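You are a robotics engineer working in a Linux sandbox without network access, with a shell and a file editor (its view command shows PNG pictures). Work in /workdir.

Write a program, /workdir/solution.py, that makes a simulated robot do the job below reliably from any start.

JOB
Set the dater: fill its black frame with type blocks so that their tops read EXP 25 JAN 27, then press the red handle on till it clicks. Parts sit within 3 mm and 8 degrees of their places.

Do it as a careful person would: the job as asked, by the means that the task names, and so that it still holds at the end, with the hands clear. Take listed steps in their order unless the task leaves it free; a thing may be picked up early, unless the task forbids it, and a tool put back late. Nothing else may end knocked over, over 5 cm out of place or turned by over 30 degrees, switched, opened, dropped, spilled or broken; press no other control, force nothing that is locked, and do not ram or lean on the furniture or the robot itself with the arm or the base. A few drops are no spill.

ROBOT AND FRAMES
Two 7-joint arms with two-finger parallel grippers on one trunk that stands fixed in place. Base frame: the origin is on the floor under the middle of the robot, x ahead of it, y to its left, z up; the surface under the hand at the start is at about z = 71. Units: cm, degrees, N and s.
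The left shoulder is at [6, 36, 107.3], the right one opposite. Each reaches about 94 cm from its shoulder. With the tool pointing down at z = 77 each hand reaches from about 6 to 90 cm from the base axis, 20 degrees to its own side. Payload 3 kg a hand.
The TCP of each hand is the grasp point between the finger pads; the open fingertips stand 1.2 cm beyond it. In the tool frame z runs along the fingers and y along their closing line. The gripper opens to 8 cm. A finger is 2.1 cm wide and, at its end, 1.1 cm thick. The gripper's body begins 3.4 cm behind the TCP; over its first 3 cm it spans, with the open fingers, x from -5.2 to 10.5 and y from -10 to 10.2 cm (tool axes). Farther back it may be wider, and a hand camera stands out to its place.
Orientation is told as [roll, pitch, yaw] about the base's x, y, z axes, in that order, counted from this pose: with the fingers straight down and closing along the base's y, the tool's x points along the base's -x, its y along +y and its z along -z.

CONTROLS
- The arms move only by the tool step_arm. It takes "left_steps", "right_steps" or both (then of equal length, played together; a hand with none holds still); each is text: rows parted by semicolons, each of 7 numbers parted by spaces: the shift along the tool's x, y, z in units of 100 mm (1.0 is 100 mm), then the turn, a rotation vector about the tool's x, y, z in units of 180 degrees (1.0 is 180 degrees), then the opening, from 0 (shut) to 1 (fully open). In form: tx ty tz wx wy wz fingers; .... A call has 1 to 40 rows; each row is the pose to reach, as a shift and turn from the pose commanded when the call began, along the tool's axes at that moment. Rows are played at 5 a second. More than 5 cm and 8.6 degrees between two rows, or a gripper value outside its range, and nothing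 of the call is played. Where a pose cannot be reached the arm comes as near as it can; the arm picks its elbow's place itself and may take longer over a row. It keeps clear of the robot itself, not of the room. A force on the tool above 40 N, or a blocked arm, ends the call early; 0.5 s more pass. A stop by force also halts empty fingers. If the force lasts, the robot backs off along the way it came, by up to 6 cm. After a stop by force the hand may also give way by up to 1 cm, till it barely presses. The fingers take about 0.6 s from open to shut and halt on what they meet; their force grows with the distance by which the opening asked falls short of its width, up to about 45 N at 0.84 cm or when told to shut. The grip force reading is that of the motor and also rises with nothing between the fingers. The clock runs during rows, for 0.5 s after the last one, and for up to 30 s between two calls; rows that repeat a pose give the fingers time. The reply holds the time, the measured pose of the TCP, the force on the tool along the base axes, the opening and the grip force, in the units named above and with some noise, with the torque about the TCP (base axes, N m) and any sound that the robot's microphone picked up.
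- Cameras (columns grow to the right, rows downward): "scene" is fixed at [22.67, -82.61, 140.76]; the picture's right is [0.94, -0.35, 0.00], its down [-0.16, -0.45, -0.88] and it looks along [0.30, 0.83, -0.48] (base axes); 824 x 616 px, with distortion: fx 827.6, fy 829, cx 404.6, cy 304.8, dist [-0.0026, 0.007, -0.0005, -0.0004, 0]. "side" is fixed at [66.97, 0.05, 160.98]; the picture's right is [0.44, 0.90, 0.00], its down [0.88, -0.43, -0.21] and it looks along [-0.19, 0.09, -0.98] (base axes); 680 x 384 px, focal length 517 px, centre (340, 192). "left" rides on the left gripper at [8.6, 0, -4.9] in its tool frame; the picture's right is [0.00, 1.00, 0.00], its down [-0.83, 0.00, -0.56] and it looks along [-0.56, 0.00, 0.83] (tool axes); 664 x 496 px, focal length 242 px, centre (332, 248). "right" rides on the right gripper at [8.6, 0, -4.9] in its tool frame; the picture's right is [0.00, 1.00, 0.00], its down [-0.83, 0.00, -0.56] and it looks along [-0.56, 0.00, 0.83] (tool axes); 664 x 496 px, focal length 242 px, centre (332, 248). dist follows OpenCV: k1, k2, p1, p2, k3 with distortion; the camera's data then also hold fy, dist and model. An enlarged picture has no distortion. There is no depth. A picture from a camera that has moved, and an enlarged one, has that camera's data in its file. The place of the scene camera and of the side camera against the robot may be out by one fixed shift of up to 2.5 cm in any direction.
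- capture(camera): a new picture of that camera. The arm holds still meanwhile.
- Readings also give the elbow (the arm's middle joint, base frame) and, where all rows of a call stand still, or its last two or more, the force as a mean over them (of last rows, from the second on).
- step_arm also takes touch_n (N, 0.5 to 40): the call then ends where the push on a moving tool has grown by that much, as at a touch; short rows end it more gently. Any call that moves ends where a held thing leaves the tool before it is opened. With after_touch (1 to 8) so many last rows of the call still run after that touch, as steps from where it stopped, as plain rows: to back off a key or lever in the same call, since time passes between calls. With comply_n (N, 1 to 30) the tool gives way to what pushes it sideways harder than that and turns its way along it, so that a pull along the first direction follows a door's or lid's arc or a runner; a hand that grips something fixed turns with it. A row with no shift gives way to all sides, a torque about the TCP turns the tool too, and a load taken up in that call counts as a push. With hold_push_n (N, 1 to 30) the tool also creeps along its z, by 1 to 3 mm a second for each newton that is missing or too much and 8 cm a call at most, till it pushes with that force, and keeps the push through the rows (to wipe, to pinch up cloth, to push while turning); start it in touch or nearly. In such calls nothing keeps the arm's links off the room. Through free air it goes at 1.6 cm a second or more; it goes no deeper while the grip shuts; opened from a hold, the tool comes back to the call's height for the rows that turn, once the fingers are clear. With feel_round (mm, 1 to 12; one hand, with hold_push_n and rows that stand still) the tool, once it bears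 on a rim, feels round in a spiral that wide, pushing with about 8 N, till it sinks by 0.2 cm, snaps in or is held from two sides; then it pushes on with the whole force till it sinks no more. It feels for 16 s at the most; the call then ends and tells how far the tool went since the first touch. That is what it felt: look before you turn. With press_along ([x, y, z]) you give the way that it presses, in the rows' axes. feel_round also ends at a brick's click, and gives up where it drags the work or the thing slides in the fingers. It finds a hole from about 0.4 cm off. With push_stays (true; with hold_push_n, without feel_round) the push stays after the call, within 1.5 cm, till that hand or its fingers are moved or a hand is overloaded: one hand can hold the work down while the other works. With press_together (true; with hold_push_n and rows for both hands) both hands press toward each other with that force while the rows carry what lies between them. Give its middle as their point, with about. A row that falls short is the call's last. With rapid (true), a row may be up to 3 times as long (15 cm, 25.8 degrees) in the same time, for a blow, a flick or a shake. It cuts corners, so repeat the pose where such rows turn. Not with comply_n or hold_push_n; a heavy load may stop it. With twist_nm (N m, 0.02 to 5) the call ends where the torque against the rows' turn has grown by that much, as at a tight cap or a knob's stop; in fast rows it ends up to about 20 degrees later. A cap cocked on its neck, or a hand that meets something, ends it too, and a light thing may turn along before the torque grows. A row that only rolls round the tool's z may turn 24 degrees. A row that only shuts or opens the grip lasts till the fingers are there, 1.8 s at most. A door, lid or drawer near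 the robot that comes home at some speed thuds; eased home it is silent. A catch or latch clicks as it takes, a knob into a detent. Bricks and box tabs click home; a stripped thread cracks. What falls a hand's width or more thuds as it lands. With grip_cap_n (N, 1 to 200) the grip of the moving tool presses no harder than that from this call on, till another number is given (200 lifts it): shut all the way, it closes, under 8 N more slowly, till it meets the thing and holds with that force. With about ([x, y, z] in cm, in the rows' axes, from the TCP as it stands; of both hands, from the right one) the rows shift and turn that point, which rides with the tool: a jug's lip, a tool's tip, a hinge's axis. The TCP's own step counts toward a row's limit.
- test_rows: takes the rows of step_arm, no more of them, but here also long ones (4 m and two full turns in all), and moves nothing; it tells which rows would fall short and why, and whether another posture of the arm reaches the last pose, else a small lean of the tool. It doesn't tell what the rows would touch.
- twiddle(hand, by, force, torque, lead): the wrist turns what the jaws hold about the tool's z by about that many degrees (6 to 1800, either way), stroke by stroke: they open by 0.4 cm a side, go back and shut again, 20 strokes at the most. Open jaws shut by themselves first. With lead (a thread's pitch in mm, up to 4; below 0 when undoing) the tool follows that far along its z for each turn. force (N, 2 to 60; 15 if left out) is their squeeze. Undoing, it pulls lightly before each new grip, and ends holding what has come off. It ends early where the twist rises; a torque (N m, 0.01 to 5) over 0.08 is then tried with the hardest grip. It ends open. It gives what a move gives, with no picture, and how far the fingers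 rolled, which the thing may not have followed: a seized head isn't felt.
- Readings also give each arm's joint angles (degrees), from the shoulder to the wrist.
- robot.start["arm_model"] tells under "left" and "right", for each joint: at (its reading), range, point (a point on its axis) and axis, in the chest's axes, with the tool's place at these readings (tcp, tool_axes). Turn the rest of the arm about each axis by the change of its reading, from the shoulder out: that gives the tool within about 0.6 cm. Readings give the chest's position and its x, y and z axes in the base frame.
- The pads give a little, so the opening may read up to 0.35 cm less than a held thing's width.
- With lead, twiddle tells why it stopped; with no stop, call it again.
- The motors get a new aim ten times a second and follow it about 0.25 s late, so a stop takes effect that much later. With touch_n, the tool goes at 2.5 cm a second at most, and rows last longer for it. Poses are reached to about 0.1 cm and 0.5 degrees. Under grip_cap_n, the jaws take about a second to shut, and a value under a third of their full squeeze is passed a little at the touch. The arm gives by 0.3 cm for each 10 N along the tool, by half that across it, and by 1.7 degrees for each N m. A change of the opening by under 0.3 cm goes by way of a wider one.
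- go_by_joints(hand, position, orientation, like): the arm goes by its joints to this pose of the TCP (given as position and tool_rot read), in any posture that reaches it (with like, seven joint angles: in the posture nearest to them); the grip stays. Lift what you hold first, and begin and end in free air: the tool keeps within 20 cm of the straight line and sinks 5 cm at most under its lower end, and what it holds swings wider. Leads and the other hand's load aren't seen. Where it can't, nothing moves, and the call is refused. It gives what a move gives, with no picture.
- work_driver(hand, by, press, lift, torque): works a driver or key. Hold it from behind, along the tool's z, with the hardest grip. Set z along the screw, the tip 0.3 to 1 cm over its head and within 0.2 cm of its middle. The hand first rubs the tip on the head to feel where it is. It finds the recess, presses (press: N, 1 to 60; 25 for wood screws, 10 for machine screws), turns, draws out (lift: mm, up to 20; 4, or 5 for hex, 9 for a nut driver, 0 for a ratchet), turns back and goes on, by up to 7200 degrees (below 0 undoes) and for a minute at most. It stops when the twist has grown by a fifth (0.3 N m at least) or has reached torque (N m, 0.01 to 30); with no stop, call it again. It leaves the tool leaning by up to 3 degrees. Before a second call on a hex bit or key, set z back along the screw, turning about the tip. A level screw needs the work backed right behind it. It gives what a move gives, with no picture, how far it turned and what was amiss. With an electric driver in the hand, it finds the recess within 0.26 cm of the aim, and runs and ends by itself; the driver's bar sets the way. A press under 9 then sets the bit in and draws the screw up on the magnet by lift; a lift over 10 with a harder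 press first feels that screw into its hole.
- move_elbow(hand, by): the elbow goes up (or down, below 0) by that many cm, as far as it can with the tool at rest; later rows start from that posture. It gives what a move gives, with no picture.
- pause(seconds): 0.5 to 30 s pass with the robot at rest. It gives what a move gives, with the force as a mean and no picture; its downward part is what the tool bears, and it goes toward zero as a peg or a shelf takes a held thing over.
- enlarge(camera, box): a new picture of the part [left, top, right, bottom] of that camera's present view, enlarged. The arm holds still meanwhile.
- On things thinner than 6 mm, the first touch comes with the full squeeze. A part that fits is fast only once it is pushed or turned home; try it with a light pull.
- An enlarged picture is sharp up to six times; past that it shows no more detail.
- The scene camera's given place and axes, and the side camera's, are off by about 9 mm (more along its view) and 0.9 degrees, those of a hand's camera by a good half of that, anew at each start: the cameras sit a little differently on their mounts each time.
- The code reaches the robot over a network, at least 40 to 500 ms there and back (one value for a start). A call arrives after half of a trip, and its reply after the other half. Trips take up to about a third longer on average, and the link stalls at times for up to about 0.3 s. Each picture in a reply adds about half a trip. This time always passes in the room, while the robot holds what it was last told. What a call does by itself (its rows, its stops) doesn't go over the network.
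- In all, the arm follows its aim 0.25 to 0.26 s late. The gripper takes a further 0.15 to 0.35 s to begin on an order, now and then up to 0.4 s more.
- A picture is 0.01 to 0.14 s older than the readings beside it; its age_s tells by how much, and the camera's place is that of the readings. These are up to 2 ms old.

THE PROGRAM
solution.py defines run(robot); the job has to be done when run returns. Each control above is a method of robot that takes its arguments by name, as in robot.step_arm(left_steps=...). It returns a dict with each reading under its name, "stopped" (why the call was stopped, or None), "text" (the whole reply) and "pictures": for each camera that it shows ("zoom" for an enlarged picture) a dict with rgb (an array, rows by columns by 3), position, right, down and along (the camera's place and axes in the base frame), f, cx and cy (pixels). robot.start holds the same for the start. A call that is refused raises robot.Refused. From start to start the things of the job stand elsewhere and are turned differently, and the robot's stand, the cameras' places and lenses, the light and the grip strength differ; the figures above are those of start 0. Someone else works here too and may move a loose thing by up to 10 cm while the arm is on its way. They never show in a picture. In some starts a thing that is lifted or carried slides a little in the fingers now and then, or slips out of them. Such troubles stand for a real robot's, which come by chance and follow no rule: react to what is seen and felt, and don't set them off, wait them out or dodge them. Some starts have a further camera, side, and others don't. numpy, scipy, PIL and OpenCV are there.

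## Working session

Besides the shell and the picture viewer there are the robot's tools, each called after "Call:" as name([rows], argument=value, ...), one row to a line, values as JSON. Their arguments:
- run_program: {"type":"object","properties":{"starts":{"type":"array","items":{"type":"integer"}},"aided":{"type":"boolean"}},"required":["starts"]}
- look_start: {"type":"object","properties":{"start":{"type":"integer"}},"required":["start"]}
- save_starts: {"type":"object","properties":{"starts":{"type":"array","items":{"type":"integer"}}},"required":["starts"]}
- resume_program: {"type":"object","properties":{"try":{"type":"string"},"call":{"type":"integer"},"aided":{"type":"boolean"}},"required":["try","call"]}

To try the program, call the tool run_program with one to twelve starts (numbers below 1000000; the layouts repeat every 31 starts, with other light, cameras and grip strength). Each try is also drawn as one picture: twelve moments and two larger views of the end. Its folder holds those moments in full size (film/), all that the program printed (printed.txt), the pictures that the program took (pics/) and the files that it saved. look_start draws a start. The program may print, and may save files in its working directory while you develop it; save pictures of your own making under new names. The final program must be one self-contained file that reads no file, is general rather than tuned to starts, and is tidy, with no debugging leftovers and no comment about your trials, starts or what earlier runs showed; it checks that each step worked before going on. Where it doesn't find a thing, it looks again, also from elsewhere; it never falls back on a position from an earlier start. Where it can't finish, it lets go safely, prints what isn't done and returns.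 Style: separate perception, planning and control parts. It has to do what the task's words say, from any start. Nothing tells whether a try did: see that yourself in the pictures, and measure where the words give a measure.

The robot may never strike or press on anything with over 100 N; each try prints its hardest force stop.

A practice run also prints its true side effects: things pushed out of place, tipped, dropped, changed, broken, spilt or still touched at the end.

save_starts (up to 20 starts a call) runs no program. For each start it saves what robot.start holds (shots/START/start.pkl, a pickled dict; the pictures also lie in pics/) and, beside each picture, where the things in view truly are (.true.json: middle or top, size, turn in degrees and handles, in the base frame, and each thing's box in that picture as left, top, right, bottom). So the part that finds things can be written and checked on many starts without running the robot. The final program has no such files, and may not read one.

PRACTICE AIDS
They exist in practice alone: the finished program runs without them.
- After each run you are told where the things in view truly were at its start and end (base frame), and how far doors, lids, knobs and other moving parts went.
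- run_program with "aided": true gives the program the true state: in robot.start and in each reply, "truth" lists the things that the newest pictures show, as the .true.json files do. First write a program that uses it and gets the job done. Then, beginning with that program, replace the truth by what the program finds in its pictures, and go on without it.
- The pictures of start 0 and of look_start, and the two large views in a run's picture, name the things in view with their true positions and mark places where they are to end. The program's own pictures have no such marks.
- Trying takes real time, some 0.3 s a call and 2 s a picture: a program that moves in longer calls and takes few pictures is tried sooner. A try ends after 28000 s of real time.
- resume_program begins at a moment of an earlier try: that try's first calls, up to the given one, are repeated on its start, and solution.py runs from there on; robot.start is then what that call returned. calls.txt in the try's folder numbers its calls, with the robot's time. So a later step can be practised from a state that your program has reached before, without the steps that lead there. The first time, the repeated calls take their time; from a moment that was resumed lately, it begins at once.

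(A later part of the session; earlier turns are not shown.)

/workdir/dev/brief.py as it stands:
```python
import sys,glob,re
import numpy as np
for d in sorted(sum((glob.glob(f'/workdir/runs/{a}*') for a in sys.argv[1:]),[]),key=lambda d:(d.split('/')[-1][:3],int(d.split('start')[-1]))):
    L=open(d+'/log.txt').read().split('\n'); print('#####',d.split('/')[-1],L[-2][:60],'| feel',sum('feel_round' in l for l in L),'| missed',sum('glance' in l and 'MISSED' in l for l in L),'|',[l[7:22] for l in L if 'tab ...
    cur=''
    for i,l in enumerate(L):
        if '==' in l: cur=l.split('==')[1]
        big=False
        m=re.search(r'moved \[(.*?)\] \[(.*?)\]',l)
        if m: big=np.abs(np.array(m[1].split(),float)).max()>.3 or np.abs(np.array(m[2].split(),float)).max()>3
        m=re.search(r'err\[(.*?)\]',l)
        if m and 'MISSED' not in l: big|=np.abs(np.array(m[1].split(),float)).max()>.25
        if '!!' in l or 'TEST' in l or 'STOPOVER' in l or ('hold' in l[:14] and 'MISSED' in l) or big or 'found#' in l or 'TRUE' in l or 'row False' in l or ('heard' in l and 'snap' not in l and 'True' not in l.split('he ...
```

Call:
run_program(starts=[62,65,66,67,68,69,71,75], aided=true)

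```text
start 62: the program ran to its end; ended at 609 s after 406 calls; force stops 0; side effects: none; picture: runs/027_start62/film.png
truly, at the start (base frame, cm): exp type block middle [54.8, -1.1, 72.9], turned -135.0 degrees; two type block middle [62.5, -5.2, 72.5], turned -114.0 degrees; five type block middle [57.2, 15.6, 72.5], turned -51.0 degrees; jan type block middle [74.8, 5.1, 72.5], turned -69.0 degrees; two type block middle [61.8, -11.3, 72.5], turned -4.0 degrees; seven type block middle [79.4, 10.1, 72.5], turned -134.0 degrees; dater handle middle [74.9, 15.1, 73.8], turned -151.0 degrees; three type block middle [51.1, -4.8, 72.9], turned -135.0 degrees; kitchen scale tare button middle [65.0, -17.6, 72.9], slid to -0.0 (shut 0.0, open 0.2); jun type block middle [58.9, 3.1, 72.9], turned -135.0 degrees; dater frame middle [69.6, 21.6, 72.8], turned -135.0 degrees; one type block middle [53.0, 5.7, 72.9], turned -135.0 degrees; kitchen scale middle [75.0, -19.8, 71.9], turned -135.0 degrees
truly, at the end (base frame, cm): exp type block middle [73.3, 25.2, 73.1], turned -135.0 degrees; two type block middle [71.5, 23.4, 73.1], turned -135.0 degrees; five type block middle [70.3, 22.2, 73.1], turned -135.0 degrees; jan type block middle [68.5, 20.4, 73.1], turned -135.0 degrees; two type block middle [66.7, 18.6, 73.1], turned -135.0 degrees; seven type block middle [65.4, 17.4, 73.1], turned -134.0 degrees; dater handle middle [75.3, 14.5, 72.6], turned -143.0 degrees; dater frame middle [69.6, 21.5, 72.8], turned -135.0 degrees; marker cap middle [85.6, 7.8, 72.0], turned 134.0 degrees; black marker pen middle [82.0, 4.5, 71.9], turned 135.0 degrees; jun type block middle [58.9, 3.1, 72.9], turned -135.0 degrees; one type block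 middle [53.0, 5.7, 72.9], turned -135.0 degrees; order card middle [83.8, -8.1, 71.0], turned -47.0 degrees; three type block middle [51.1, -4.8, 72.9], turned -135.0 degrees; kitchen scale tare button middle [65.0, -17.6, 72.9], slid to -0.0 (shut 0.0, open 0.2); kitchen scale middle [75.0, -19.8, 71.9], turned -135.0 degrees
truly, parts that move: kitchen scale tare button slides from 0 (shut) to 2 (open) mm: -0 at the start, -0 to -0 on the way, -0 at the end; top cabinet drawer slides from 0 (shut) to 455 (open) mm: 0 at the start, 0 to 0 on the way, 0 at the end; right front corner flap tab turns from 0 (shut) to 60 (open) degrees: 0 at the start, 0 to 0 on the way, 0 at the end; right front corner flap turns from 0 (shut) to 90 (open) degrees: 0 at the start, 0 to 0 on the way, 0 at the end
Stopped because the handle could not be fitted: sabotage. Not done: pressing the handle on.

start 65: the program ran to its end; ended at 705 s after 411 calls; force stops 0; side effects: none; picture: runs/027_start65/film.png
truly, at the start (base frame, cm): exp type block middle [56.2, -11.9, 72.5], turned -29.0 degrees; two type block middle [45.8, -4.2, 72.5], turned -61.0 degrees; five type block middle [77.1, -0.8, 72.5], turned 16.0 degrees; jan type block middle [63.6, -11.6, 72.5], turned -157.0 degrees; two type block middle [67.0, -8.1, 72.5], turned -2.0 degrees; seven type block middle [64.1, -3.7, 72.5], turned 113.0 degrees; dater handle middle [74.2, 7.3, 73.8], turned 65.0 degrees; kitchen scale tare button middle [65.0, -24.7, 72.9], slid to -0.0 (shut 0.0, open 0.2); dater frame middle [69.6, 14.5, 72.8], turned -135.0 degrees; three type block middle [51.1, -11.9, 72.9], turned -135.0 degrees; jun type block middle [58.9, -4.0, 72.9], turned -135.0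 degrees; kitchen scale middle [75.0, -26.9, 71.9], turned -135.0 degrees; one type block middle [53.0, -1.4, 72.9], turned -135.0 degrees; marker cap middle [85.6, 0.7, 72.0], turned 134.0 degrees; black marker pen middle [82.0, -2.6, 71.9], turned 135.0 degrees; order card middle [83.8, -15.2, 71.0], turned -47.0 degrees
truly, at the end (base frame, cm): exp type block middle [73.3, 18.2, 73.1], turned -135.0 degrees; two type block middle [66.8, 11.6, 73.1], turned -135.0 degrees; five type block middle [70.3, 15.2, 73.1], turned -135.0 degrees; jan type block middle [68.5, 13.4, 73.1], turned -135.0 degrees; two type block middle [71.5, 16.4, 73.1], turned -135.0 degrees; seven type block middle [65.4, 10.3, 73.1], turned -135.0 degrees; dater handle middle [69.6, 14.5, 76.3], turned 45.0 degrees; dater frame middle [69.6, 14.5, 72.8], turned -135.0 degrees; jun type block middle [58.9, -4.0, 72.9], turned -135.0 degrees; marker cap middle [85.6, 0.7, 72.0], turned 134.0 degrees; black marker pen middle [82.0, -2.6, 71.9], turned 135.0 degrees; one type block middle [53.0, -1.4, 72.9], turned -135.0 degrees; three type block middle [51.1, -11.9, 72.9], turned -135.0 degrees; order card middle [83.8, -15.2, 71.0], turned -47.0 degrees; kitchen scale tare button middle [65.0, -24.7, 72.9], slid to -0.0 (shut 0.0, open 0.2)
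truly, parts that move: kitchen scale tare button slides from 0 (shut) to 2 (open) mm: -0 at the start, -0 to -0 on the way, -0 at the end; right front corner flap tab turns from 0 (shut) to 60 (open) degrees: 0 at the start, 0 to 0 on the way, 0 at the end; right front corner flap turns from 0 (shut) to 90 (open) degrees: 0 at the start, 0 to 0 on the way, 0 at the end; top cabinet drawer slides from 0 (shut) to 455 (open) mm: 0 at the start, 0 to 0 on the way, 0 at the end; right side wall front tab turns from 0 (shut) to 60 (open) degrees: -0 at the start, -0 to -0 on the way, -0 at the end
The dater reads EXP 25 JAN 27 and its handle is on.

start 66: the program ran to its end; ended at 1081 s after 613 calls; force stops 0; side effects: none; picture: runs/027_start66/film.png
truly, at the start (base frame, cm): exp type block middle [70.2, 4.4, 72.5], turned 65.0 degrees; two type block middle [59.0, -5.5, 72.5], turned -42.0 degrees; five type block middle [54.8, -10.2, 72.5], turned -77.0 degrees; jan type block middle [51.2, -14.9, 72.5], turned 158.0 degrees; two type block middle [66.0, -2.4, 72.5], turned 169.0 degrees; seven type block middle [63.9, -9.4, 72.5], turned -135.0 degrees; dater handle middle [66.8, 8.7, 73.8], turned -133.0 degrees; kitchen scale tare button middle [57.9, -24.7, 72.9], slid to -0.0 (shut 0.0, open 0.2); kitchen scale middle [67.9, -26.9, 71.9], turned -135.0 degrees; dater frame middle [62.6, 14.5, 72.8], turned -135.0 degrees; order card middle [76.7, -15.2, 71.0], turned -47.0 degrees; three type block middle [44.0, -11.9, 72.9], turned -135.0 degrees; jun type block middle [51.8, -4.0, 72.9], turned -135.0 degrees; black marker pen middle [74.9, -2.6, 71.9], turned 135.0 degrees; card offcut middle [84.2, -24.7, 71.0], turned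 -115.0 degrees; rubber stamp middle [86.3, -35.3, 74.9], turned -131.0 degrees
truly, at the end (base frame, cm): exp type block middle [66.4, 18.2, 73.1], turned -135.0 degrees; two type block middle [59.7, 11.6, 73.1], turned -136.0 degrees; five type block middle [63.2, 15.1, 73.1], turned -135.0 degrees; jan type block middle [61.5, 13.3, 73.1], turned -135.0 degrees; two type block middle [64.5, 16.4, 73.1], turned -135.0 degrees; seven type block middle [58.4, 10.3, 73.1], turned -135.0 degrees; dater handle middle [62.6, 14.5, 76.3], turned -135.0 degrees; dater frame middle [62.6, 14.5, 72.8], turned -135.0 degrees; jun type block middle [51.8, -4.0, 72.9], turned -135.0 degrees; marker cap middle [78.6, 0.7, 72.0], turned 134.0 degrees; black marker pen middle [74.9, -2.6, 71.9], turned 135.0 degrees; one type block middle [46.0, -1.4, 72.9], turned -135.0 degrees; three type block middle [44.0, -11.9, 72.9], turned -135.0 degrees; order card middle [76.7, -15.2, 71.0], turned -47.0 degrees; kitchen scale tare button middle [57.9, -24.7, 72.9], slid to -0.0 (shut 0.0, open 0.2)
truly, parts that move: kitchen scale tare button slides from 0 (shut) to 2 (open) mm: -0 at the start, -0 to -0 on the way, -0 at the end; top cabinet drawer slides from 0 (shut) to 455 (open) mm: 0 at the start, 0 to 0 on the way, 0 at the end; right front corner flap tab turns from 0 (shut) to 60 (open) degrees: 0 at the start, 0 to 0 on the way, 0 at the end; right front corner flap turns from 0 (shut) to 90 (open) degrees: 0 at the start, 0 to 0 on the way, 0 at the end; right front corner flap turns from 0 (shut) to 90 (open) degrees: 0 at the start, 0 to 0 on the way, 0 at the end; front wall turns from 0 (shut) to 90 (open) degrees: 0 at the start, 0 to 0 on the way, 0 at the end
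The dater reads EXP 25 JAN 27 and its handle is on.

start 67: the program ran to its end; ended at 541 s after 381 calls; force stops 0; side effects: none; picture: runs/027_start67/film.png
truly, at the start (base frame, cm): exp type block middle [59.1, -5.1, 72.5], turned 58.0 degrees; two type block middle [56.7, 0.8, 72.5], turned -44.0 degrees; five type block middle [46.4, 6.1, 72.9], turned -135.0 degrees; jan type block middle [54.0, 20.0, 72.5], turned 160.0 degrees; two type block middle [66.5, 9.7, 72.5], turned -137.0 degrees; seven type block middle [70.8, 15.6, 72.5], turned -117.0 degrees; dater handle middle [81.4, 18.7, 73.8], turned 52.0 degrees; kitchen scale tare button middle [61.5, -14.1, 72.9], slid to -0.0 (shut 0.0, open 0.2); kitchen scale middle [71.4, -16.2, 71.9], turned -135.0 degrees; three type block middle [47.5, -1.3, 72.9], turned -135.0 degrees; jun type block middle [55.4, 6.6, 72.9], turned -135.0 degrees; one type block middle [49.5, 9.2, 72.9], turned -135.0 degrees; dater frame middle [66.1, 25.1, 72.8], turned -135.0 degrees; order card middle [80.3, -4.6, 71.0], turned -47.0 degrees; ink pad middle [83.1, -33.6, 71.8], turned -135.0 degrees; card offcut middle [87.7, -14.1, 71.0], turned -115.0 degrees
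truly, at the end (base frame, cm): exp type block middle [69.8, 28.8, 73.1], turned -135.0 degrees; two type block middle [63.2, 22.2, 73.1], turned -135.0 degrees; five type block middle [66.8, 25.8, 73.1], turned -135.0 degrees; jan type block middle [65.1, 24.0, 73.1], turned -135.0 degrees; two type block middle [68.1, 27.0, 73.1], turned -135.0 degrees; seven type block middle [62.0, 20.9, 73.1], turned -135.0 degrees; dater handle middle [66.2, 25.1, 76.3], turned 45.0 degrees; dater frame middle [66.2, 25.1, 72.8], turned -135.0 degrees; jun type block middle [55.4, 6.6, 72.9], turned -135.0 degrees; marker cap middle [82.1, 11.3, 72.0], turned 134.0 degrees; black marker pen middle [78.5, 8.0, 71.9], turned 135.0 degrees; one type block middle [49.5, 9.2, 72.9], turned -135.0 degrees; three type block middle [47.5, -1.3, 72.9], turned -135.0 degrees; order card middle [80.3, -4.6, 71.0], turned -47.0 degrees; kitchen scale tare button middle [61.5, -14.1, 72.9], slid to -0.0 (shut 0.0, open 0.2)
truly, parts that move: kitchen scale tare button slides from 0 (shut) to 2 (open) mm: -0 at the start, -0 to -0 on the way, -0 at the end; right front corner flap turns from 0 (shut) to 90 (open) degrees: 0 at the start, 0 to 0 on the way, 0 at the end; right front corner flap tab turns from 0 (shut) to 60 (open) degrees: 0 at the start, 0 to 0 on the way, 0 at the end; right front corner flap turns from 0 (shut) to 90 (open) degrees: 0 at the start, 0 to 0 on the way, 0 at the end; right front corner flap turns from 0 (shut) to 90 (open) degrees: 0 at the start, 0 to 0 on the way, 0 at the end; front wall turns from 0 (shut) to 90 (open) degrees: 0 at the start, 0 to 0 on the way, 0 at the end; top cabinet drawer slides from 0 (shut) to 455 (open) mm: 0 at the start, 0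 to 0 on the way, 0 at the end
The dater reads EXP 25 JAN 27 and its handle is on.

start 68: the program ran to its end; ended at 1051 s after 575 calls; force stops 0; side effects: none; picture: runs/027_start68/film.png
truly, at the start (base frame, cm): exp type block middle [59.5, -4.8, 72.5], turned 61.0 degrees; two type block middle [71.6, 11.3, 72.5], turned 32.0 degrees; five type block middle [64.9, 5.3, 72.5], turned -78.0 degrees; jan type block middle [51.0, -10.8, 72.5], turned 139.0 degrees; two type block middle [52.6, 18.1, 72.5], turned -9.0 degrees; seven type block middle [59.2, 9.8, 72.5], turned -65.0 degrees; dater handle middle [74.9, 22.8, 73.8], turned -138.0 degrees; dater frame middle [62.6, 21.6, 72.8], turned -135.0 degrees; kitchen scale tare button middle [57.9, -17.6, 72.9], slid to -0.0 (shut 0.0, open 0.2); kitchen scale middle [67.9, -19.8, 71.9], turned -135.0 degrees; order card middle [76.7, -8.1, 71.0], turned -47.0 degrees; card offcut middle [84.1, -17.7, 71.0], turned -115.0 degrees; jun type block middle [51.8, 3.1, 72.9], turned -135.0 degrees; three type block middle [44.0, -4.8, 72.9], turned -135.0 degrees; rubber stamp middle [86.3, -28.3, 74.9], turned -131.0 degrees; black marker pen middle [74.9, 4.5, 71.9], turned 135.0 degrees
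truly, at the end (base frame, cm): exp type block middle [59.5, -4.8, 72.5], turned 61.0 degrees; two type block middle [64.6, 23.5, 73.1], turned -135.0 degrees; five type block middle [63.2, 22.2, 73.1], turned -135.0 degrees; jan type block middle [51.0, -10.8, 72.5], turned 139.0 degrees; two type block middle [57.4, 12.0, 71.7], turned -83.0 degrees; seven type block middle [59.2, 9.8, 72.5], turned -61.0 degrees; dater handle middle [74.9, 22.8, 73.8], turned -138.0 degrees; dater frame middle [62.6, 21.6, 72.8], turned -135.0 degrees; one type block middle [46.0, 5.7, 72.9], turned -135.0 degrees; jun type block middle [51.8, 3.1, 72.9], turned -135.0 degrees; three type block middle [44.0, -4.8, 72.9], turned -135.0 degrees; black marker pen middle [74.9, 4.5, 71.9], turned 135.0 degrees; marker cap middle [78.6, 7.8, 72.0], turned 134.0 degrees; kitchen scale tare button middle [57.9, -17.6, 72.9], slid to -0.0 (shut 0.0, open 0.2); order card middle [76.7, -8.1, 71.0], turned -47.0 degrees
truly, parts that move: kitchen scale tare button slides from 0 (shut) to 2 (open) mm: -0 at the start, -0 to -0 on the way, -0 at the end; top cabinet drawer slides from 0 (shut) to 455 (open) mm: 0 at the start, 0 to 0 on the way, 0 at the end
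Stopped because the 2 block could not be fitted: the fingers met something on their way down. Not done: setting the EXP block, setting the JAN block, setting the 2 block, setting the 7 block, pressing the handle on.

start 69: the program ran to its end; ended at 622 s after 323 calls; force stops 0; side effects: date two2 on the floor; picture: runs/027_start69/film.png
truly, at the start (base frame, cm): exp type block middle [57.5, 0.3, 72.5], turned 24.0 degrees; two type block middle [50.1, -11.8, 72.5], turned -69.0 degrees; five type block middle [52.0, 16.5, 72.5], turned -152.0 degrees; jan type block middle [59.1, -7.3, 72.5], turned 155.0 degrees; two type block middle [37.9, 2.3, 72.5], turned 107.0 degrees; seven type block middle [61.0, 10.0, 72.5], turned -92.0 degrees; dater handle middle [71.2, 13.6, 73.8], turned -136.0 degrees; kitchen scale tare button middle [57.9, -17.6, 72.9], slid to -0.0 (shut 0.0, open 0.2); kitchen scale middle [67.9, -19.8, 71.9], turned -135.0 degrees; order card middle [76.7, -8.1, 71.0], turned -47.0 degrees; black marker pen middle [74.9, 4.5, 71.9], turned 135.0 degrees; jun type block middle [51.8, 3.0, 72.9], turned -135.0 degrees; three type block middle [44.0, -4.8, 72.9], turned -135.0 degrees; marker cap middle [78.6, 7.8, 72.0], turned 134.0 degrees; card offcut middle [84.1, -17.7, 71.0], turned -115.0 degrees; dater frame middle [62.6, 21.6, 72.8], turned -135.0 degrees
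truly, at the end (base frame, cm): exp type block middle [57.5, 0.3, 72.5], turned 24.0 degrees; two type block middle [50.1, -11.8, 72.5], turned -69.0 degrees; five type block middle [52.0, 16.5, 72.5], turned -152.0 degrees; jan type block middle [59.1, -7.3, 72.5], turned 155.0 degrees; two type block middle [44.5, 26.1, 0.7], turned -17.0 degrees; seven type block middle [61.0, 10.0, 72.5], turned -92.0 degrees; dater handle middle [71.2, 13.6, 73.8], turned -136.0 degrees; three type block middle [44.0, -4.8, 72.9], turned -135.0 degrees; kitchen scale tare button middle [57.9, -17.6, 72.9], slid to -0.0 (shut 0.0, open 0.2); jun type block middle [51.8, 3.0, 72.9], turned -135.0 degrees; one type block middle [46.0, 5.7, 72.9], turned -135.0 degrees; kitchen scale middle [67.9, -19.8, 71.9], turned -135.0 degrees; order card middle [76.7, -8.1, 71.0], turned -47.0 degrees; black marker pen middle [74.9, 4.5, 71.9], turned 135.0 degrees; dater frame middle [62.6, 21.6, 72.8], turned -135.0 degrees; marker cap middle [78.6, 7.8, 72.0], turned 134.0 degrees
truly, parts that move: kitchen scale tare button slides from 0 (shut) to 2 (open) mm: -0 at the start, -0 to -0 on the way, -0 at the end; top cabinet drawer slides from 0 (shut) to 455 (open) mm: 0 at the start, 0 to 0 on the way, 0 at the end; right front corner flap turns from 0 (shut) to 90 (open) degrees: 0 at the start, 0 to 0 on the way, 0 at the end; front wall turns from 0 (shut) to 90 (open) degrees: 0 at the start, 0 to 0 on the way, 0 at the end; front wall turns from 0 (shut) to 90 (open) degrees: 0 at the start, 0 to 0 on the way, 0 at the end; front wall turns from 0 (shut) to 90 (open) degrees: 0 at the start, 0 to 0 on the way, 0 at the end; right side wall turns from 0 (shut) to 90 (open) degrees: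 0 at the start, 0 to 0 on the way, 0 at the end; left front corner flap turns from 0 (shut) to 90 (open) degrees: 3.6 at the start, 3.6 to 3.6 on the way, 3.6 at the end
Stopped because the 2 block was not found. Not done: setting the EXP block, setting the 2 block, setting the 5 block, setting the JAN block, setting the 2 block, setting the 7 block, pressing the handle on.

start 71: the program ran to its end; ended at 633 s after 407 calls; force stops 0; side effects: none; picture: runs/027_start71/film.png
truly, at the start (base frame, cm): exp type block middle [50.9, -16.0, 72.5], turned -69.0 degrees; two type block middle [56.7, -3.8, 72.6], turned -149.0 degrees; five type block middle [35.9, -4.6, 72.5], turned 114.0 degrees; jan type block middle [53.5, -8.4, 72.5], turned 82.0 degrees; two type block middle [43.7, 1.4, 72.5], turned 154.0 degrees; seven type block middle [58.1, -14.3, 72.5], turned -149.0 degrees; dater handle middle [69.0, 3.0, 73.8], turned 73.0 degrees; kitchen scale tare button middle [57.9, -24.7, 72.9], slid to -0.0 (shut 0.0, open 0.2); kitchen scale middle [67.9, -26.9, 71.9], turned -135.0 degrees; three type block middle [44.0, -11.9, 72.9], turned -135.0 degrees; jun type block middle [51.8, -4.0, 72.9], turned -135.0 degrees; one type block middle [46.0, -1.4, 72.9], turned -135.0 degrees; order card middle [76.7, -15.2, 71.0], turned -47.0 degrees; dater frame middle [62.6, 14.5, 72.8], turned -135.0 degrees; ink pad middle [79.5, -44.2, 71.8], turned -135.0 degrees; black marker pen middle [74.9, -2.6, 71.9], turned 135.0 degrees
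truly, at the end (base frame, cm): exp type block middle [66.2, 18.1, 73.1], turned -135.0 degrees; two type block middle [59.6, 11.6, 73.1], turned -136.0 degrees; five type block middle [63.2, 15.1, 73.1], turned -135.0 degrees; jan type block middle [61.4, 13.3, 73.1], turned -135.0 degrees; two type block middle [64.5, 16.4, 73.1], turned -135.0 degrees; seven type block middle [58.3, 10.4, 73.1], turned -135.0 degrees; dater handle middle [62.5, 14.5, 76.3], turned 45.0 degrees; dater frame middle [62.5, 14.5, 72.8], turned -135.0 degrees; jun type block middle [51.8, -4.0, 72.9], turned -135.0 degrees; marker cap middle [78.5, 0.8, 72.0], turned 135.0 degrees; black marker pen middle [74.9, -2.6, 71.9], turned 135.0 degrees; one type block middle [46.0, -1.4, 72.9], turned -135.0 degrees; three type block middle [44.0, -11.9, 72.9], turned -135.0 degrees; order card middle [76.7, -15.2, 71.0], turned -47.0 degrees; kitchen scale tare button middle [57.9, -24.7, 72.9], slid to -0.0 (shut 0.0, open 0.2)
truly, parts that move: kitchen scale tare button slides from 0 (shut) to 2 (open) mm: -0 at the start, -0 to -0 on the way, -0 at the end; top cabinet drawer slides from 0 (shut) to 455 (open) mm: 0 at the start, 0 to 0 on the way, 0 at the end; right front corner flap tab turns from 0 (shut) to 60 (open) degrees: 0 at the start, 0 to 0 on the way, 0 at the end
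The dater reads EXP 25 JAN 27 and its handle is on.

start 75: the program ran to its end; ended at 579 s after 385 calls; force stops 0; side effects: none; picture: runs/027_start75/film.png
truly, at the start (base frame, cm): exp type block middle [65.7, -11.1, 72.5], turned 116.0 degrees; two type block middle [62.4, -18.1, 72.5], turned 23.0 degrees; five type block middle [63.3, 1.3, 72.5], turned -102.0 degrees; jan type block middle [55.4, -19.9, 72.5], turned 110.0 degrees; two type block middle [71.2, -6.4, 72.5], turned 64.0 degrees; seven type block middle [66.0, -2.0, 72.5], turned -143.0 degrees; dater handle middle [77.6, 4.4, 73.8], turned -160.0 degrees; kitchen scale tare button middle [61.5, -28.2, 72.9], slid to -0.0 (shut 0.0, open 0.2); three type block middle [47.5, -15.4, 72.9], turned -135.0 degrees; dater frame middle [66.1, 11.0, 72.8], turned -135.0 degrees; jun type block middle [55.4, -7.6, 72.9], turned -135.0 degrees; kitchen scale middle [71.4, -30.4, 71.9], turned -135.0 degrees; one type block middle [49.5, -4.9, 72.9], turned -135.0 degrees; order card middle [80.3, -18.7, 71.0], turned -47.0 degrees; black marker pen middle [78.5, -6.1, 71.9], turned 135.0 degrees; marker cap middle [82.1, -2.8, 72.0], turned 134.0 degrees
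truly, at the end (base frame, cm): exp type block middle [69.8, 14.6, 73.1], turned -135.0 degrees; two type block middle [63.2, 8.1, 73.1], turned -135.0 degrees; five type block middle [66.7, 11.6, 73.1], turned -135.0 degrees; jan type block middle [65.0, 9.9, 73.1], turned -135.0 degrees; two type block middle [68.0, 12.9, 73.1], turned -135.0 degrees; seven type block middle [61.9, 6.8, 73.1], turned -135.0 degrees; dater handle middle [73.9, 4.3, 72.6], turned -132.0 degrees; dater frame middle [66.1, 11.0, 72.8], turned -135.0 degrees; marker cap middle [82.1, -2.8, 72.0], turned 134.0 degrees; black marker pen middle [78.5, -6.1, 71.9], turned 135.0 degrees; jun type block middle [55.4, -7.6, 72.9], turned -135.0 degrees; order card middle [80.3, -18.7, 71.0], turned -47.0 degrees; one type block middle [49.5, -4.9, 72.9], turned -135.0 degrees; three type block middle [47.5, -15.4, 72.9], turned -135.0 degrees; kitchen scale tare button middle [61.5, -28.2, 72.9], slid to -0.0 (shut 0.0, open 0.2); kitchen scale middle [71.4, -30.4, 71.9], turned -135.0 degrees
truly, parts that move: kitchen scale tare button slides from 0 (shut) to 2 (open) mm: -0 at the start, -0 to -0 on the way, -0 at the end; top cabinet drawer slides from 0 (shut) to 455 (open) mm: 0 at the start, 0 to 0 on the way, 0 at the end; right front corner flap tab turns from 0 (shut) to 60 (open) degrees: 0 at the start, 0 to 0 on the way, 0 at the end; right front corner flap turns from 0 (shut) to 90 (open) degrees: 0 at the start, 0 to 0 on the way, 0 at the end
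Stopped because the handle could not be fitted: sabotage. Not done: pressing the handle on.
```

```bash
cd /workdir; python3 dev/brief.py 027 | cut -c1-215 | grep -v ' search ' | head -150
```

```text
##### 027_start62  608.6 end calls 406 real 712 cpu 181 | feel 0 | missed 3 | ['table 70.95 fra'] ['0.019']
 2 1       83.5 !! SABOTAGE lean 0 [67.94 12.78 80.62 | -126.9 t0.1]
 2 1       85.1 !! Dropped sabotage in fit
 2 1       85.1    TRUE [([66.7, 13.1, 73.7], -120.0, 81), ([61.8, -11.3, 72.5], -4.0, 0)]
 2 1       93.8    found#63 ['[61.64 -11.28 73.95 | -4.3 t0.0]', '[65.27 13.89 73.92 | -122.0 t81.1]']
 2 1      110.8   plan STOPOVER cost 16.0 fitter open 2.6 tool [66.01 13.37 74.76 | -30.7 l31.5] grasp [ 0.    0.95 -0.8 ] goal [82.00 29.00 73.95 | 20.0 t0.0]
 handle None  426.5 !! SABOTAGE lean 0 [73.05 17.24 77.57 | 34.5 t0.1]
 handle None  428.1 !! Dropped sabotage in fit
 handle None  428.1    TRUE [([75.3, 14.5, 72.6], -143.0, 94)]
 handle None  431.4    found#315 ['[73.91 15.49 73.27 | 36.6 t2.4]']
 handle None  436.6   glance#318 handle seen [74.63 15.10 72.30 | 36.8 t22.1] res 0 err[-0.4   0.24  0.82] yaw179.9 tilt 94
 handle None  443.6   glance#321 handle seen [72.65 14.05 70.76 | 37.0 t5.5] res 0 err[-2.59 -0.54 -0.64] yaw180.0 tilt 94
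 handle None  450.4   glance#325 handle seen [74.13 15.15 73.00 | 36.4 t19.5] res 0 err[-0.93  0.34  1.53] yaw179.5 tilt 94
 handle None  456.9   glance#328 handle seen [72.73 14.03 70.49 | 37.0 t6.7] res 0 err[-2.49 -0.59 -0.91] yaw180.0 tilt 94
 handle None  463.2   glance#332 handle seen [74.11 15.19 72.98 | 36.5 t19.3] res 0 err[-0.95  0.38  1.52] yaw179.5 tilt 94
 handle None  469.8   glance#335 handle seen [76.16 16.68 70.79 | 36.6 t7.6] res 0 err[ 0.97  2.07 -0.62] yaw179.7 tilt 94
 handle None  476.2   glance#339 handle seen [74.61 15.17 72.42 | 36.7 t15.3] res 0 err[-0.5   0.42  0.97] yaw179.7 tilt 94
 handle None  483.1   glance#342 handle seen [72.93 14.43 71.59 | 37.0 t4.5] res 0 err[-2.31 -0.14  0.18] yaw180.0 tilt 94
 handle None  490.2   glance#346 handle seen [74.11 15.12 72.98 | 36.4 t21.1] res 0 err[-0.93  0.28  1.5 ] yaw179.5 tilt 94
 handle None  497.1   glance#349 handle seen [72.53 13.77 69.87 | 37.1 t7.2] res 0 err[-2.7  -0.86 -1.54] yaw-179.9 tilt 94
 handle None  503.9   glance#353 handle seen [74.11 15.16 72.97 | 36.6 t16.9] res 0 err[-0.98  0.38  1.52] yaw179.6 tilt 94
 handle None  510.6   glance#356 handle seen [73.07 14.60 71.60 | 36.9 t7.4] res 0 err[-2.14 -0.03  0.19] yaw179.9 tilt 94
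 handle None  518.1   glance#360 handle seen [74.61 15.12 72.36 | 37.2 t17.0] res 0 err[-0.49  0.33  0.91] yaw-179.9 tilt 94
 handle None  524.5   glance#363 handle seen [72.81 14.25 71.17 | 37.0 t5.6] res 0 err[-2.43 -0.35 -0.24] yaw180.0 tilt 94
 handle None  531.5   glance#367 handle seen [74.09 15.16 73.00 | 36.5 t20.4] res 0 err[-0.95  0.33  1.52] yaw179.5 tilt 94
 handle None  537.8   glance#370 handle seen [72.57 13.85 70.12 | 37.1 t6.9] res 0 err[-2.66 -0.78 -1.29] yaw-179.9 tilt 94
 handle None  545.3   glance#374 handle seen [74.57 15.16 72.45 | 37.2 t11.9] res 0 err[-0.59  0.45  1.03] yaw-179.8 tilt 94
 handle None  550.4   glance#377 handle seen [74.60 15.29 70.75 | 36.9 t15.3] res 0 err[-0.89  1.05 -0.69] yaw179.9 tilt 94
 handle None  557.1   glance#381 handle seen [74.59 15.15 72.40 | 37.1 t15.6] res 0 err[-0.52  0.39  0.96] yaw-179.9 tilt 94
 handle None  562.6   glance#384 handle seen [72.88 14.35 71.48 | 37.0 t5.2] res 0 err[-2.36 -0.24  0.08] yaw180.0 tilt 94
 handle None  568.9   glance#388 handle seen [74.11 15.16 73.00 | 36.4 t21.4] res 0 err[-0.92  0.31  1.52] yaw179.5 tilt 94
 handle None  575.2   glance#391 handle seen [72.65 13.92 70.20 | 37.1 t8.4] res 0 err[-2.56 -0.73 -1.21] yaw-180.0 tilt 94
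 handle None  581.2   glance#395 handle seen [74.56 15.11 72.30 | 37.2 t12.0] res 0 err[-0.6   0.41  0.88] yaw-179.8 tilt 94
 handle None  587.1   glance#398 handle seen [74.28 15.03 70.83 | 36.8 t15.1] res 0 err[-1.2   0.79 -0.61] yaw179.8 tilt 94
 handle None  594.7   glance#402 handle seen [74.60 15.15 72.39 | 37.1 t16.6] res 0 err[-0.5   0.37  0.94] yaw-180.0 tilt 94
 handle None  600.9   glance#405 handle seen [72.91 14.39 71.41 | 37.1 t5.4] res 0 err[-2.33 -0.21  0.  ] yaw-179.9 tilt 94
 handle None  600.9 !! Unfinished the handle could not be fitted: sabotage in bring
##### 027_start65  704.9 end calls 411 real 684 cpu 122 | feel 0 | missed 5 | ['table 70.95 fra'] ['0.022']
 2 1      106.8 !! SABOTAGE lean 45 [71.11 14.09 80.98 | -122.3 t45.2]
 2 1      108.7 !! Dropped sabotage in fit
 2 1      108.7    TRUE [([45.8, -4.2, 72.5], -61.0, 0), ([79.4, 16.2, 72.1], 15.0, 90)]
 2 1      142.4    found#76 ['[45.77 -4.35 74.00 | -60.9 t0.1]', '[79.67 14.60 72.17 | 17.5 t87.8]']
 2 1      171.3   plan STOPOVER cost 3.0 fitter open 0.0 tool [79.43 15.70 74.35 | 0.0 l0.0] grasp [-0.   2.3 -1.1] goal [81.40 20.92 72.05 | 15.3 t90.0]
 2 1      196.7 !! drag [79.69 14.63 72.05 | 15.5 t90.0] -> [81.40 20.92 72.05 | 15.3 t90.0]
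 2 1      231.1   plan STOPOVER cost 35.9 fitter open 4.2 tool [80.68 21.13 72.35 | 14.2 l0.0] grasp [ 0.   0.3 -1.5] goal [77.50 26.00 72.05 | -60.0 t90.0]
 2 1      269.0   hold#140 MISSED [77.37 25.97 78.68 | -60.0 t90.0]  err[-0.03  0.12 -0.12] yaw0.0 tilt 90
 2 1      308.3   plan STOPOVER cost 16.8 fitter open 2.6 tool [77.95 26.22 73.00 | 30.3 l35.0] grasp [ 0.    0.95 -0.5 ] goal [82.00 21.50 73.95 | 20.0 t0.0]
 handle None  661.6 !! SABOTAGE lean 0 [73.45 8.48 77.46 | 61.9 t0.1]
 handle None  663.3 !! Dropped sabotage in fit
 handle None  663.3    TRUE [([73.5, 8.5, 73.8], 62.0, 0)]
 handle None  667.4    found#386 ['[73.49 8.29 72.56 | 61.9 t0.0]']
##### 027_start66 1081.0 end calls 613 real 1028 cpu 211 | feel 1 | missed 5 | ['table 70.94 fra'] ['0.018', '0.034']
 2 1      104.7 !! SABOTAGE lean 0 [64.59 13.03 80.59 | -144.4 t0.2]
 2 1      106.5 !! Dropped sabotage in fit
 2 1      106.5    TRUE [([59.0, -5.5, 72.5], -42.0, 0), ([68.8, 14.7, 72.5], -35.0, 180)]
 2 1      139.9    found#74 ['[59.01 -5.63 73.94 | -42.1 t0.2]', '[68.52 14.74 70.95 | -27.6 t174.6]']
 2 1      173.4   plan STOPOVER cost 57.6 fitter open 2.8 tool [68.80 14.57 74.43 | -35.3 l5.4] grasp [-0.  -0.  -3.5] goal [76.00 18.50 70.94 | 140.0 t180.0]
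 2 1      200.0   hold#102 MISSED [76.06 18.49 77.61 | 139.9 t179.8]  err[-0.04  0.08 -0.09] yaw179.9 tilt 175
 2 1      241.8   plan STOPOVER cost 28.9 fitter open 2.6 tool [76.00 18.58 73.04 | -130.1 l20.0] grasp [ 0.   0.  -2.1] goal [76.00 27.50 71.90 | 160.0 t120.0]
 2 1      276.5   hold#137 MISSED [75.95 27.57 78.32 | 159.4 t120.2]  err[-0.    0.06  0.08] yaw-179.3 tilt 120
 2 1      316.9   plan STOPOVER cost 15.3 fitter open 2.6 tool [75.84 26.80 72.99 | -109.1 l35.0] grasp [-0.   -0.95 -0.5 ] goal [80.50 23.00 73.94 | -40.0 t0.0]
 2 1      345.5   hold#177 MISSED [80.46 22.94 80.62 | -40.2 t0.1]  err[ 0.06  0.03 -0.18] yaw-0.2 tilt 0
 JAN 3    616.4 !! Dropped the part slipped out of the fingers in play
 JAN 3    616.4    TRUE [([56.5, -12.3, 72.4], 170.0, 90)]
 JAN 3    620.5    found#353 ['[57.91 -12.94 72.34 | 161.1 t90.0]']
 JAN 3    646.9   plan STOPOVER cost 23.5 HELPER open 3.4 tool [57.72 -12.86 72.97 | 160.9 l30.0] grasp [ 0.62  0.   -0.2 ] goal [59.50 -7.00 73.94 | -40.0 t0.0]
 JAN 3    702.8 !! Setback the fingers met something on their way down in reach_for
 JAN 3    748.4   plan STOPOVER cost 25.3 HELPER open 3.4 tool [56.96 -12.45 72.95 | -19.4 l55.0] grasp [ 0.61 -0.   -1.1 ] goal [67.00 -2.50 73.94 | -160.0 t0.0]
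 JAN 3    785.0 !! Setback the fingers met something on their way down in reach_for
 JAN 3    836.8   plan STOPOVER cost 25.6 fitter open 3.4 tool [57.24 -12.56 72.94 | -19.3 l0.0] grasp [ 0.6 -0.  -0.8] goal [58.00 -8.50 72.34 | 180.0 t90.0]
 JAN 3    876.1   hold#482 MISSED [57.91 -8.47 78.89 | 179.7 t90.0]  err[ 0.11  0.03 -0.11] yaw135.8 tilt 90
 JAN 3    920.5   plan STOPOVER cost 16.4 fitter open 3.4 tool [57.80 -8.49 72.97 | 179.8 l30.0] grasp [ 0.62  0.   -0.2 ] goal [67.00 -2.50 73.94 | -160.0 t0.0]
 JAN 3    952.7   hold#525 MISSED [67.04 -2.52 80.66 | -159.9 t0.2]  err[0.04 0.08 0.06] yaw0.1 tilt 2
 handle None 1038.1 !! SABOTAGE lean 0 [66.05 9.84 77.51 | 46.1 t0.2]
 handle None 1039.8 !! Dropped sabotage in fit
 handle None 1039.8    TRUE [([66.0, 9.9, 73.8], -134.0, 0)]
 handle None 1043.9    found#588 ['[66.10 9.70 72.55 | 45.5 t0.0]']
##### 027_start67  540.5 end calls 381 real 609 cpu 112 | feel 1 | missed 3 | ['table 70.94 fra'] ['0.021']
 2 1       84.4 !! SABOTAGE lean 45 [67.88 24.08 83.02 | -135.3 t44.9]
 2 1       86.2 !! Dropped sabotage in fit
 2 1       86.2    TRUE [([56.7, 0.8, 72.5], -44.0, 0), ([75.4, 24.2, 71.7], -111.0, 90)]
 2 1       91.0    found#60 ['[56.83 0.68 73.94 | -44.2 t0.0]', '[76.12 25.55 71.64 | -114.4 t90.0]']
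 2 1      112.8   plan STOPOVER cost 19.6 fitter open 3.4 tool [76.02 25.35 72.66 | -114.3 l30.0] grasp [ 1.02  0.   -0.2 ] goal [70.00 9.50 73.94 | -100.0 t0.0]
 2 1      130.2 !! Setback the fingers met something on their way down in reach_for
 2 1      169.0   plan STOPOVER cost 33.0 fitter open 3.4 tool [75.70 24.48 72.83 | 65.6 l15.0] grasp [ 1.19 -0.   -1.1 ] goal [77.50 35.00 71.64 | -100.0 t90.0]
 2 1      194.1   hold#123 MISSED [77.38 34.96 78.11 | -100.3 t89.9]  err[ 0.02 -0.02 -0.09] yaw1.8 tilt 90
 2 1      227.7   plan STOPOVER cost 26.7 fitter open 3.4 tool [77.50 33.94 72.68 | -99.7 l35.0] grasp [ 1.05  0.   -1.1 ] goal [83.50 33.50 73.94 | 100.0 t0.0]
 2 1      258.9   hold#164 MISSED [83.63 33.40 80.52 | 100.1 t0.3]  err[ 0.03 -0.1   0.02] yaw0.1 tilt 0
##### 027_start68 1050.4 end calls 575 real 1057 cpu 279 | feel 0 | missed 31 | ['table 71.04 fra'] ['0.022', '0.048']
 2 1       91.7 !! SABOTAGE lean 25 [55.24 18.98 80.81 | -33.9 t25.1]
 2 1       93.5 !! Dropped sabotage in fit
 2 1       93.5    TRUE [([71.6, 11.3, 72.5], 32.0, 0), ([57.0, 11.3, 72.5], 43.0, 104)]
 2 1       98.1    found#60 ['[71.67 11.29 74.04 | 32.1 t0.0]', '[56.51 12.76 72.16 | -42.9 t103.5]']
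 2 1      118.5   plan STOPOVER cost 32.2 fitter open 0.0 tool [56.90 11.73 74.93 | -75.0 l0.0] grasp [ 2.2  -1.18 -1.72] goal [50.19 19.10 72.10 | -43.3 t103.9]
 2 1      132.1 !! drag [56.56 12.74 72.10 | -43.3 t103.9] -> [50.19 19.10 72.10 | -43.3 t103.9]
 2 1      181.5   plan STOPOVER cost 47.3 HELPER open 3.4 tool [57.41 12.04 72.70 | 98.5 l0.0] grasp [ 0.96 -0.   -1.5 ] goal [65.50 12.50 71.74 | -160.0 t90.0]
 2 1      249.3 !! Setback the fingers met something on their way down in reach_for
 2 4      385.8    TRUE [([64.6, 23.5, 73.1], -135.0, 0), ([57.4, 12.0, 71.7], -83.0, 90)]
 2 4      397.2    found#233 ['[64.66 23.51 74.55 | -134.1 t0.8]', '[57.44 13.27 71.23 | -82.0 t89.8]']
 2 4      419.2   plan STOPOVER cost 47.6 fitter open 3.4 tool [57.43 12.04 72.70 | -81.8 l0.0] grasp [ 0.96  0.   -1.5 ] goal [67.00 11.00 71.74 | -100.0 t90.0]
 2 4      440.3 !! Setback the fingers met something on their way down in reach_for
 2 4      484.0   plan STOPOVER cost 47.9 HELPER open 3.4 tool [57.42 12.06 72.70 | 98.4 l0.0] grasp [ 0.96 -0.   -1.5 ] goal [65.50 8.00 71.74 | -100.0 t90.0]
 2 4      529.1 !! Setback the fingers met something on their way down in reach_for
 2 4      570.5   plan STOPOVER cost 55.7 fitter open 3.4 tool [57.27 12.44 72.76 | 98.3 l30.0] grasp [ 1.02 -0.   -1.1 ] goal [64.00 6.50 71.74 | -160.0 t90.0]
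 2 4      613.5 !! Setback the fingers met something on their way down in reach_for
 2 4      655.5   plan STOPOVER cost 54.7 fitter open 3.4 tool [57.39 12.43 72.73 | -81.6 l25.0] grasp [ 0.99  0.   -1.1 ] goal [64.00 6.50 71.74 | -160.0 t90.0]
 2 4      684.9    TRUE [([64.6, 23.5, 73.1], -135.0, 0), ([57.4, 12.0, 71.7], -83.0, 90)]
 2 4      715.9    found#402 ['[64.65 23.56 74.64 | -134.9 t0.4]', '[57.19 13.47 71.74 | -81.5 t90.0]']
 2 4      740.4   plan STOPOVER cost 52.6 fitter open 3.4 tool [57.41 12.04 72.69 | -81.6 l20.0] grasp [ 0.95  0.   -1.5 ] goal [64.00 6.50 71.74 | -160.0 t90.0]
 2 4      768.7    TRUE [([64.6, 23.5, 73.1], -135.0, 0), ([57.4, 12.0, 71.7], -83.0, 90)]
 2 4      799.0    found#445 ['[64.63 23.55 74.65 | -134.9 t0.4]', '[57.17 13.53 71.74 | -81.7 t90.0]']
 2 4      822.1   plan STOPOVER cost 52.6 fitter open 3.4 tool [57.41 12.07 72.69 | -81.3 l20.0] grasp [ 0.95  0.   -1.5 ] goal [64.00 6.50 71.74 | -160.0 t90.0]
 2 4      849.9    TRUE [([64.6, 23.5, 73.1], -135.0, 0), ([57.4, 12.0, 71.7], -83.0, 90)]
 2 4      880.0    found#488 ['[64.63 23.55 74.66 | -134.9 t0.6]', '[57.23 13.58 71.74 | -81.5 t90.0]']
 2 4      903.4   plan STOPOVER cost 52.6 fitter open 3.4 tool [57.42 12.04 72.69 | -81.6 l20.0] grasp [ 0.95  0.   -1.5 ] goal [64.00 6.50 71.74 | -160.0 t90.0]
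 2 4      932.3    TRUE [([64.6, 23.5, 73.1], -135.0, 0), ([57.4, 12.0, 71.7], -83.0, 90)]
 2 4      962.9    found#531 ['[64.65 23.54 74.69 | -134.9 t0.6]', '[57.21 13.49 71.74 | -81.6 t90.0]']
 2 4      987.0   plan STOPOVER cost 52.6 fitter open 3.4 tool [57.42 12.04 72.69 | -81.3 l20.0] grasp [ 0.95  0.   -1.5 ] goal [64.00 6.50 71.74 | -160.0 t90.0]
 2 4     1015.1    TRUE [([64.6, 23.5, 73.1], -135.0, 0), ([57.4, 12.0, 71.7], -83.0, 90)]
 2 4     1045.2    found#574 ['[64.64 23.53 74.68 | -134.9 t0.6]', '[57.18 13.51 71.74 | -81.5 t90.0]']
 2 4     1045.2 !! Unfinished the 2 block could not be fitted: the fingers met something on their way down in bring
##### 027_start69  622.1 end calls 323 real 556 cpu 92 | feel 0 | missed 0 | ['table 70.96 fra'] ['0.025']
 2 1       97.2 !! SABOTAGE lean 25 [58.67 18.77 80.54 | -162.0 t25.0]
 2 1       99.1    #55 {} [58.58, 18.68, 80.39] [-0.4, -0.1, 0.6] 5.02 ['heard: thud, thud']
 2 1       99.1 !! Dropped sabotage in fit
 2 1       99.1    TRUE [([50.1, -11.8, 72.5], -69.0, 0), ([45.8, 25.8, 1.4], -2.0, 52)]
 2 1      618.5 !! Unfinished the 2 block was not found in search
##### 027_start71  632.6 end calls 407 real 661 cpu 119 | feel 3 | missed 5 | ['table 70.90 fra'] ['0.019']
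 2 1       91.2 !! SABOTAGE lean 0 [62.52 10.55 80.60 | -139.0 t3.9]
 2 1       92.7 !! Dropped sabotage in fit
 2 1       92.7    TRUE [([66.5, 7.8, 71.7], -1.0, 90), ([43.7, 1.4, 72.5], 154.0, 0)]
 2 1      117.9    found#71 ['[43.65 1.34 73.90 | 154.7 t0.0]']
 2 4      215.3    TRUE [([66.5, 7.8, 71.7], -1.0, 90), ([64.5, 16.5, 73.1], -135.0, 0)]
 2 4      245.9    found#153 ['[64.50 16.41 74.52 | -134.6 t0.5]', '[67.93 7.75 71.67 | 179.1 t89.4]']
 2 4      281.5   plan STOPOVER cost 35.5 fitter open 3.4 tool [66.41 7.75 72.77 | 3.2 l11.3] grasp [ 1.12 -0.   -1.5 ] goal [64.00 -2.50 71.60 | -160.0 t90.0]
 2 4      306.9 !! Dropped the part slipped out of the fingers in play
 2 4      306.9    TRUE [([62.5, -0.9, 71.7], -49.0, 90), ([64.5, 16.5, 73.1], -135.0, 0)]
 2 4      310.3    found#192 ['[64.50 16.41 74.52 | -134.6 t0.5]', '[61.16 -0.25 71.60 | -26.9 t90.0]']
 2 4      330.4   plan STOPOVER cost 25.0 fitter open 3.4 tool [61.37 -0.35 72.63 | -26.8 l30.0] grasp [ 1.02  0.   -0.2 ] goal [59.50 -7.00 73.90 | 40.0 t0.0]
 7 5      453.4   hold#283 MISSED [58.29 10.13 77.82 | -135.0 t0.2]  err[-0.    0.03 -0.18] yaw0.0 tilt 0
 JAN 3    564.1   glance#358 JAN seen [61.53 13.40 74.29 | -135.2 t1.8] res 13 err[ 0.18  0.13 -0.31] yaw-0.2 tilt 0
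 handle None  591.2 !! SABOTAGE lean 0 [62.50 14.51 78.42 | 44.8 t0.1]
 handle None  592.8 !! Dropped sabotage in fit
 handle None  592.8    TRUE [([62.6, 14.4, 76.4], 44.0, 0)]
 handle None  596.3    found#382 ['[62.46 14.50 75.15 | 43.2 t6.2]']
##### 027_start75  579.2 end calls 385 real 708 cpu 186 | feel 0 | missed 2 | ['table 70.98 fra'] ['0.022']
 2 1       83.1 !! SABOTAGE lean 0 [70.72 -2.73 80.51 | 94.8 t0.3]
 2 1       84.8 !! Dropped sabotage in fit
 2 1       84.8    TRUE [([62.4, -18.1, 72.5], 23.0, 0), ([70.8, -2.8, 72.5], 95.0, 0)]
 2 1       88.1    found#60 ['[62.50 -18.00 73.98 | 23.2 t0.0]', '[70.78 -2.69 73.98 | 95.7 t0.0]']
```

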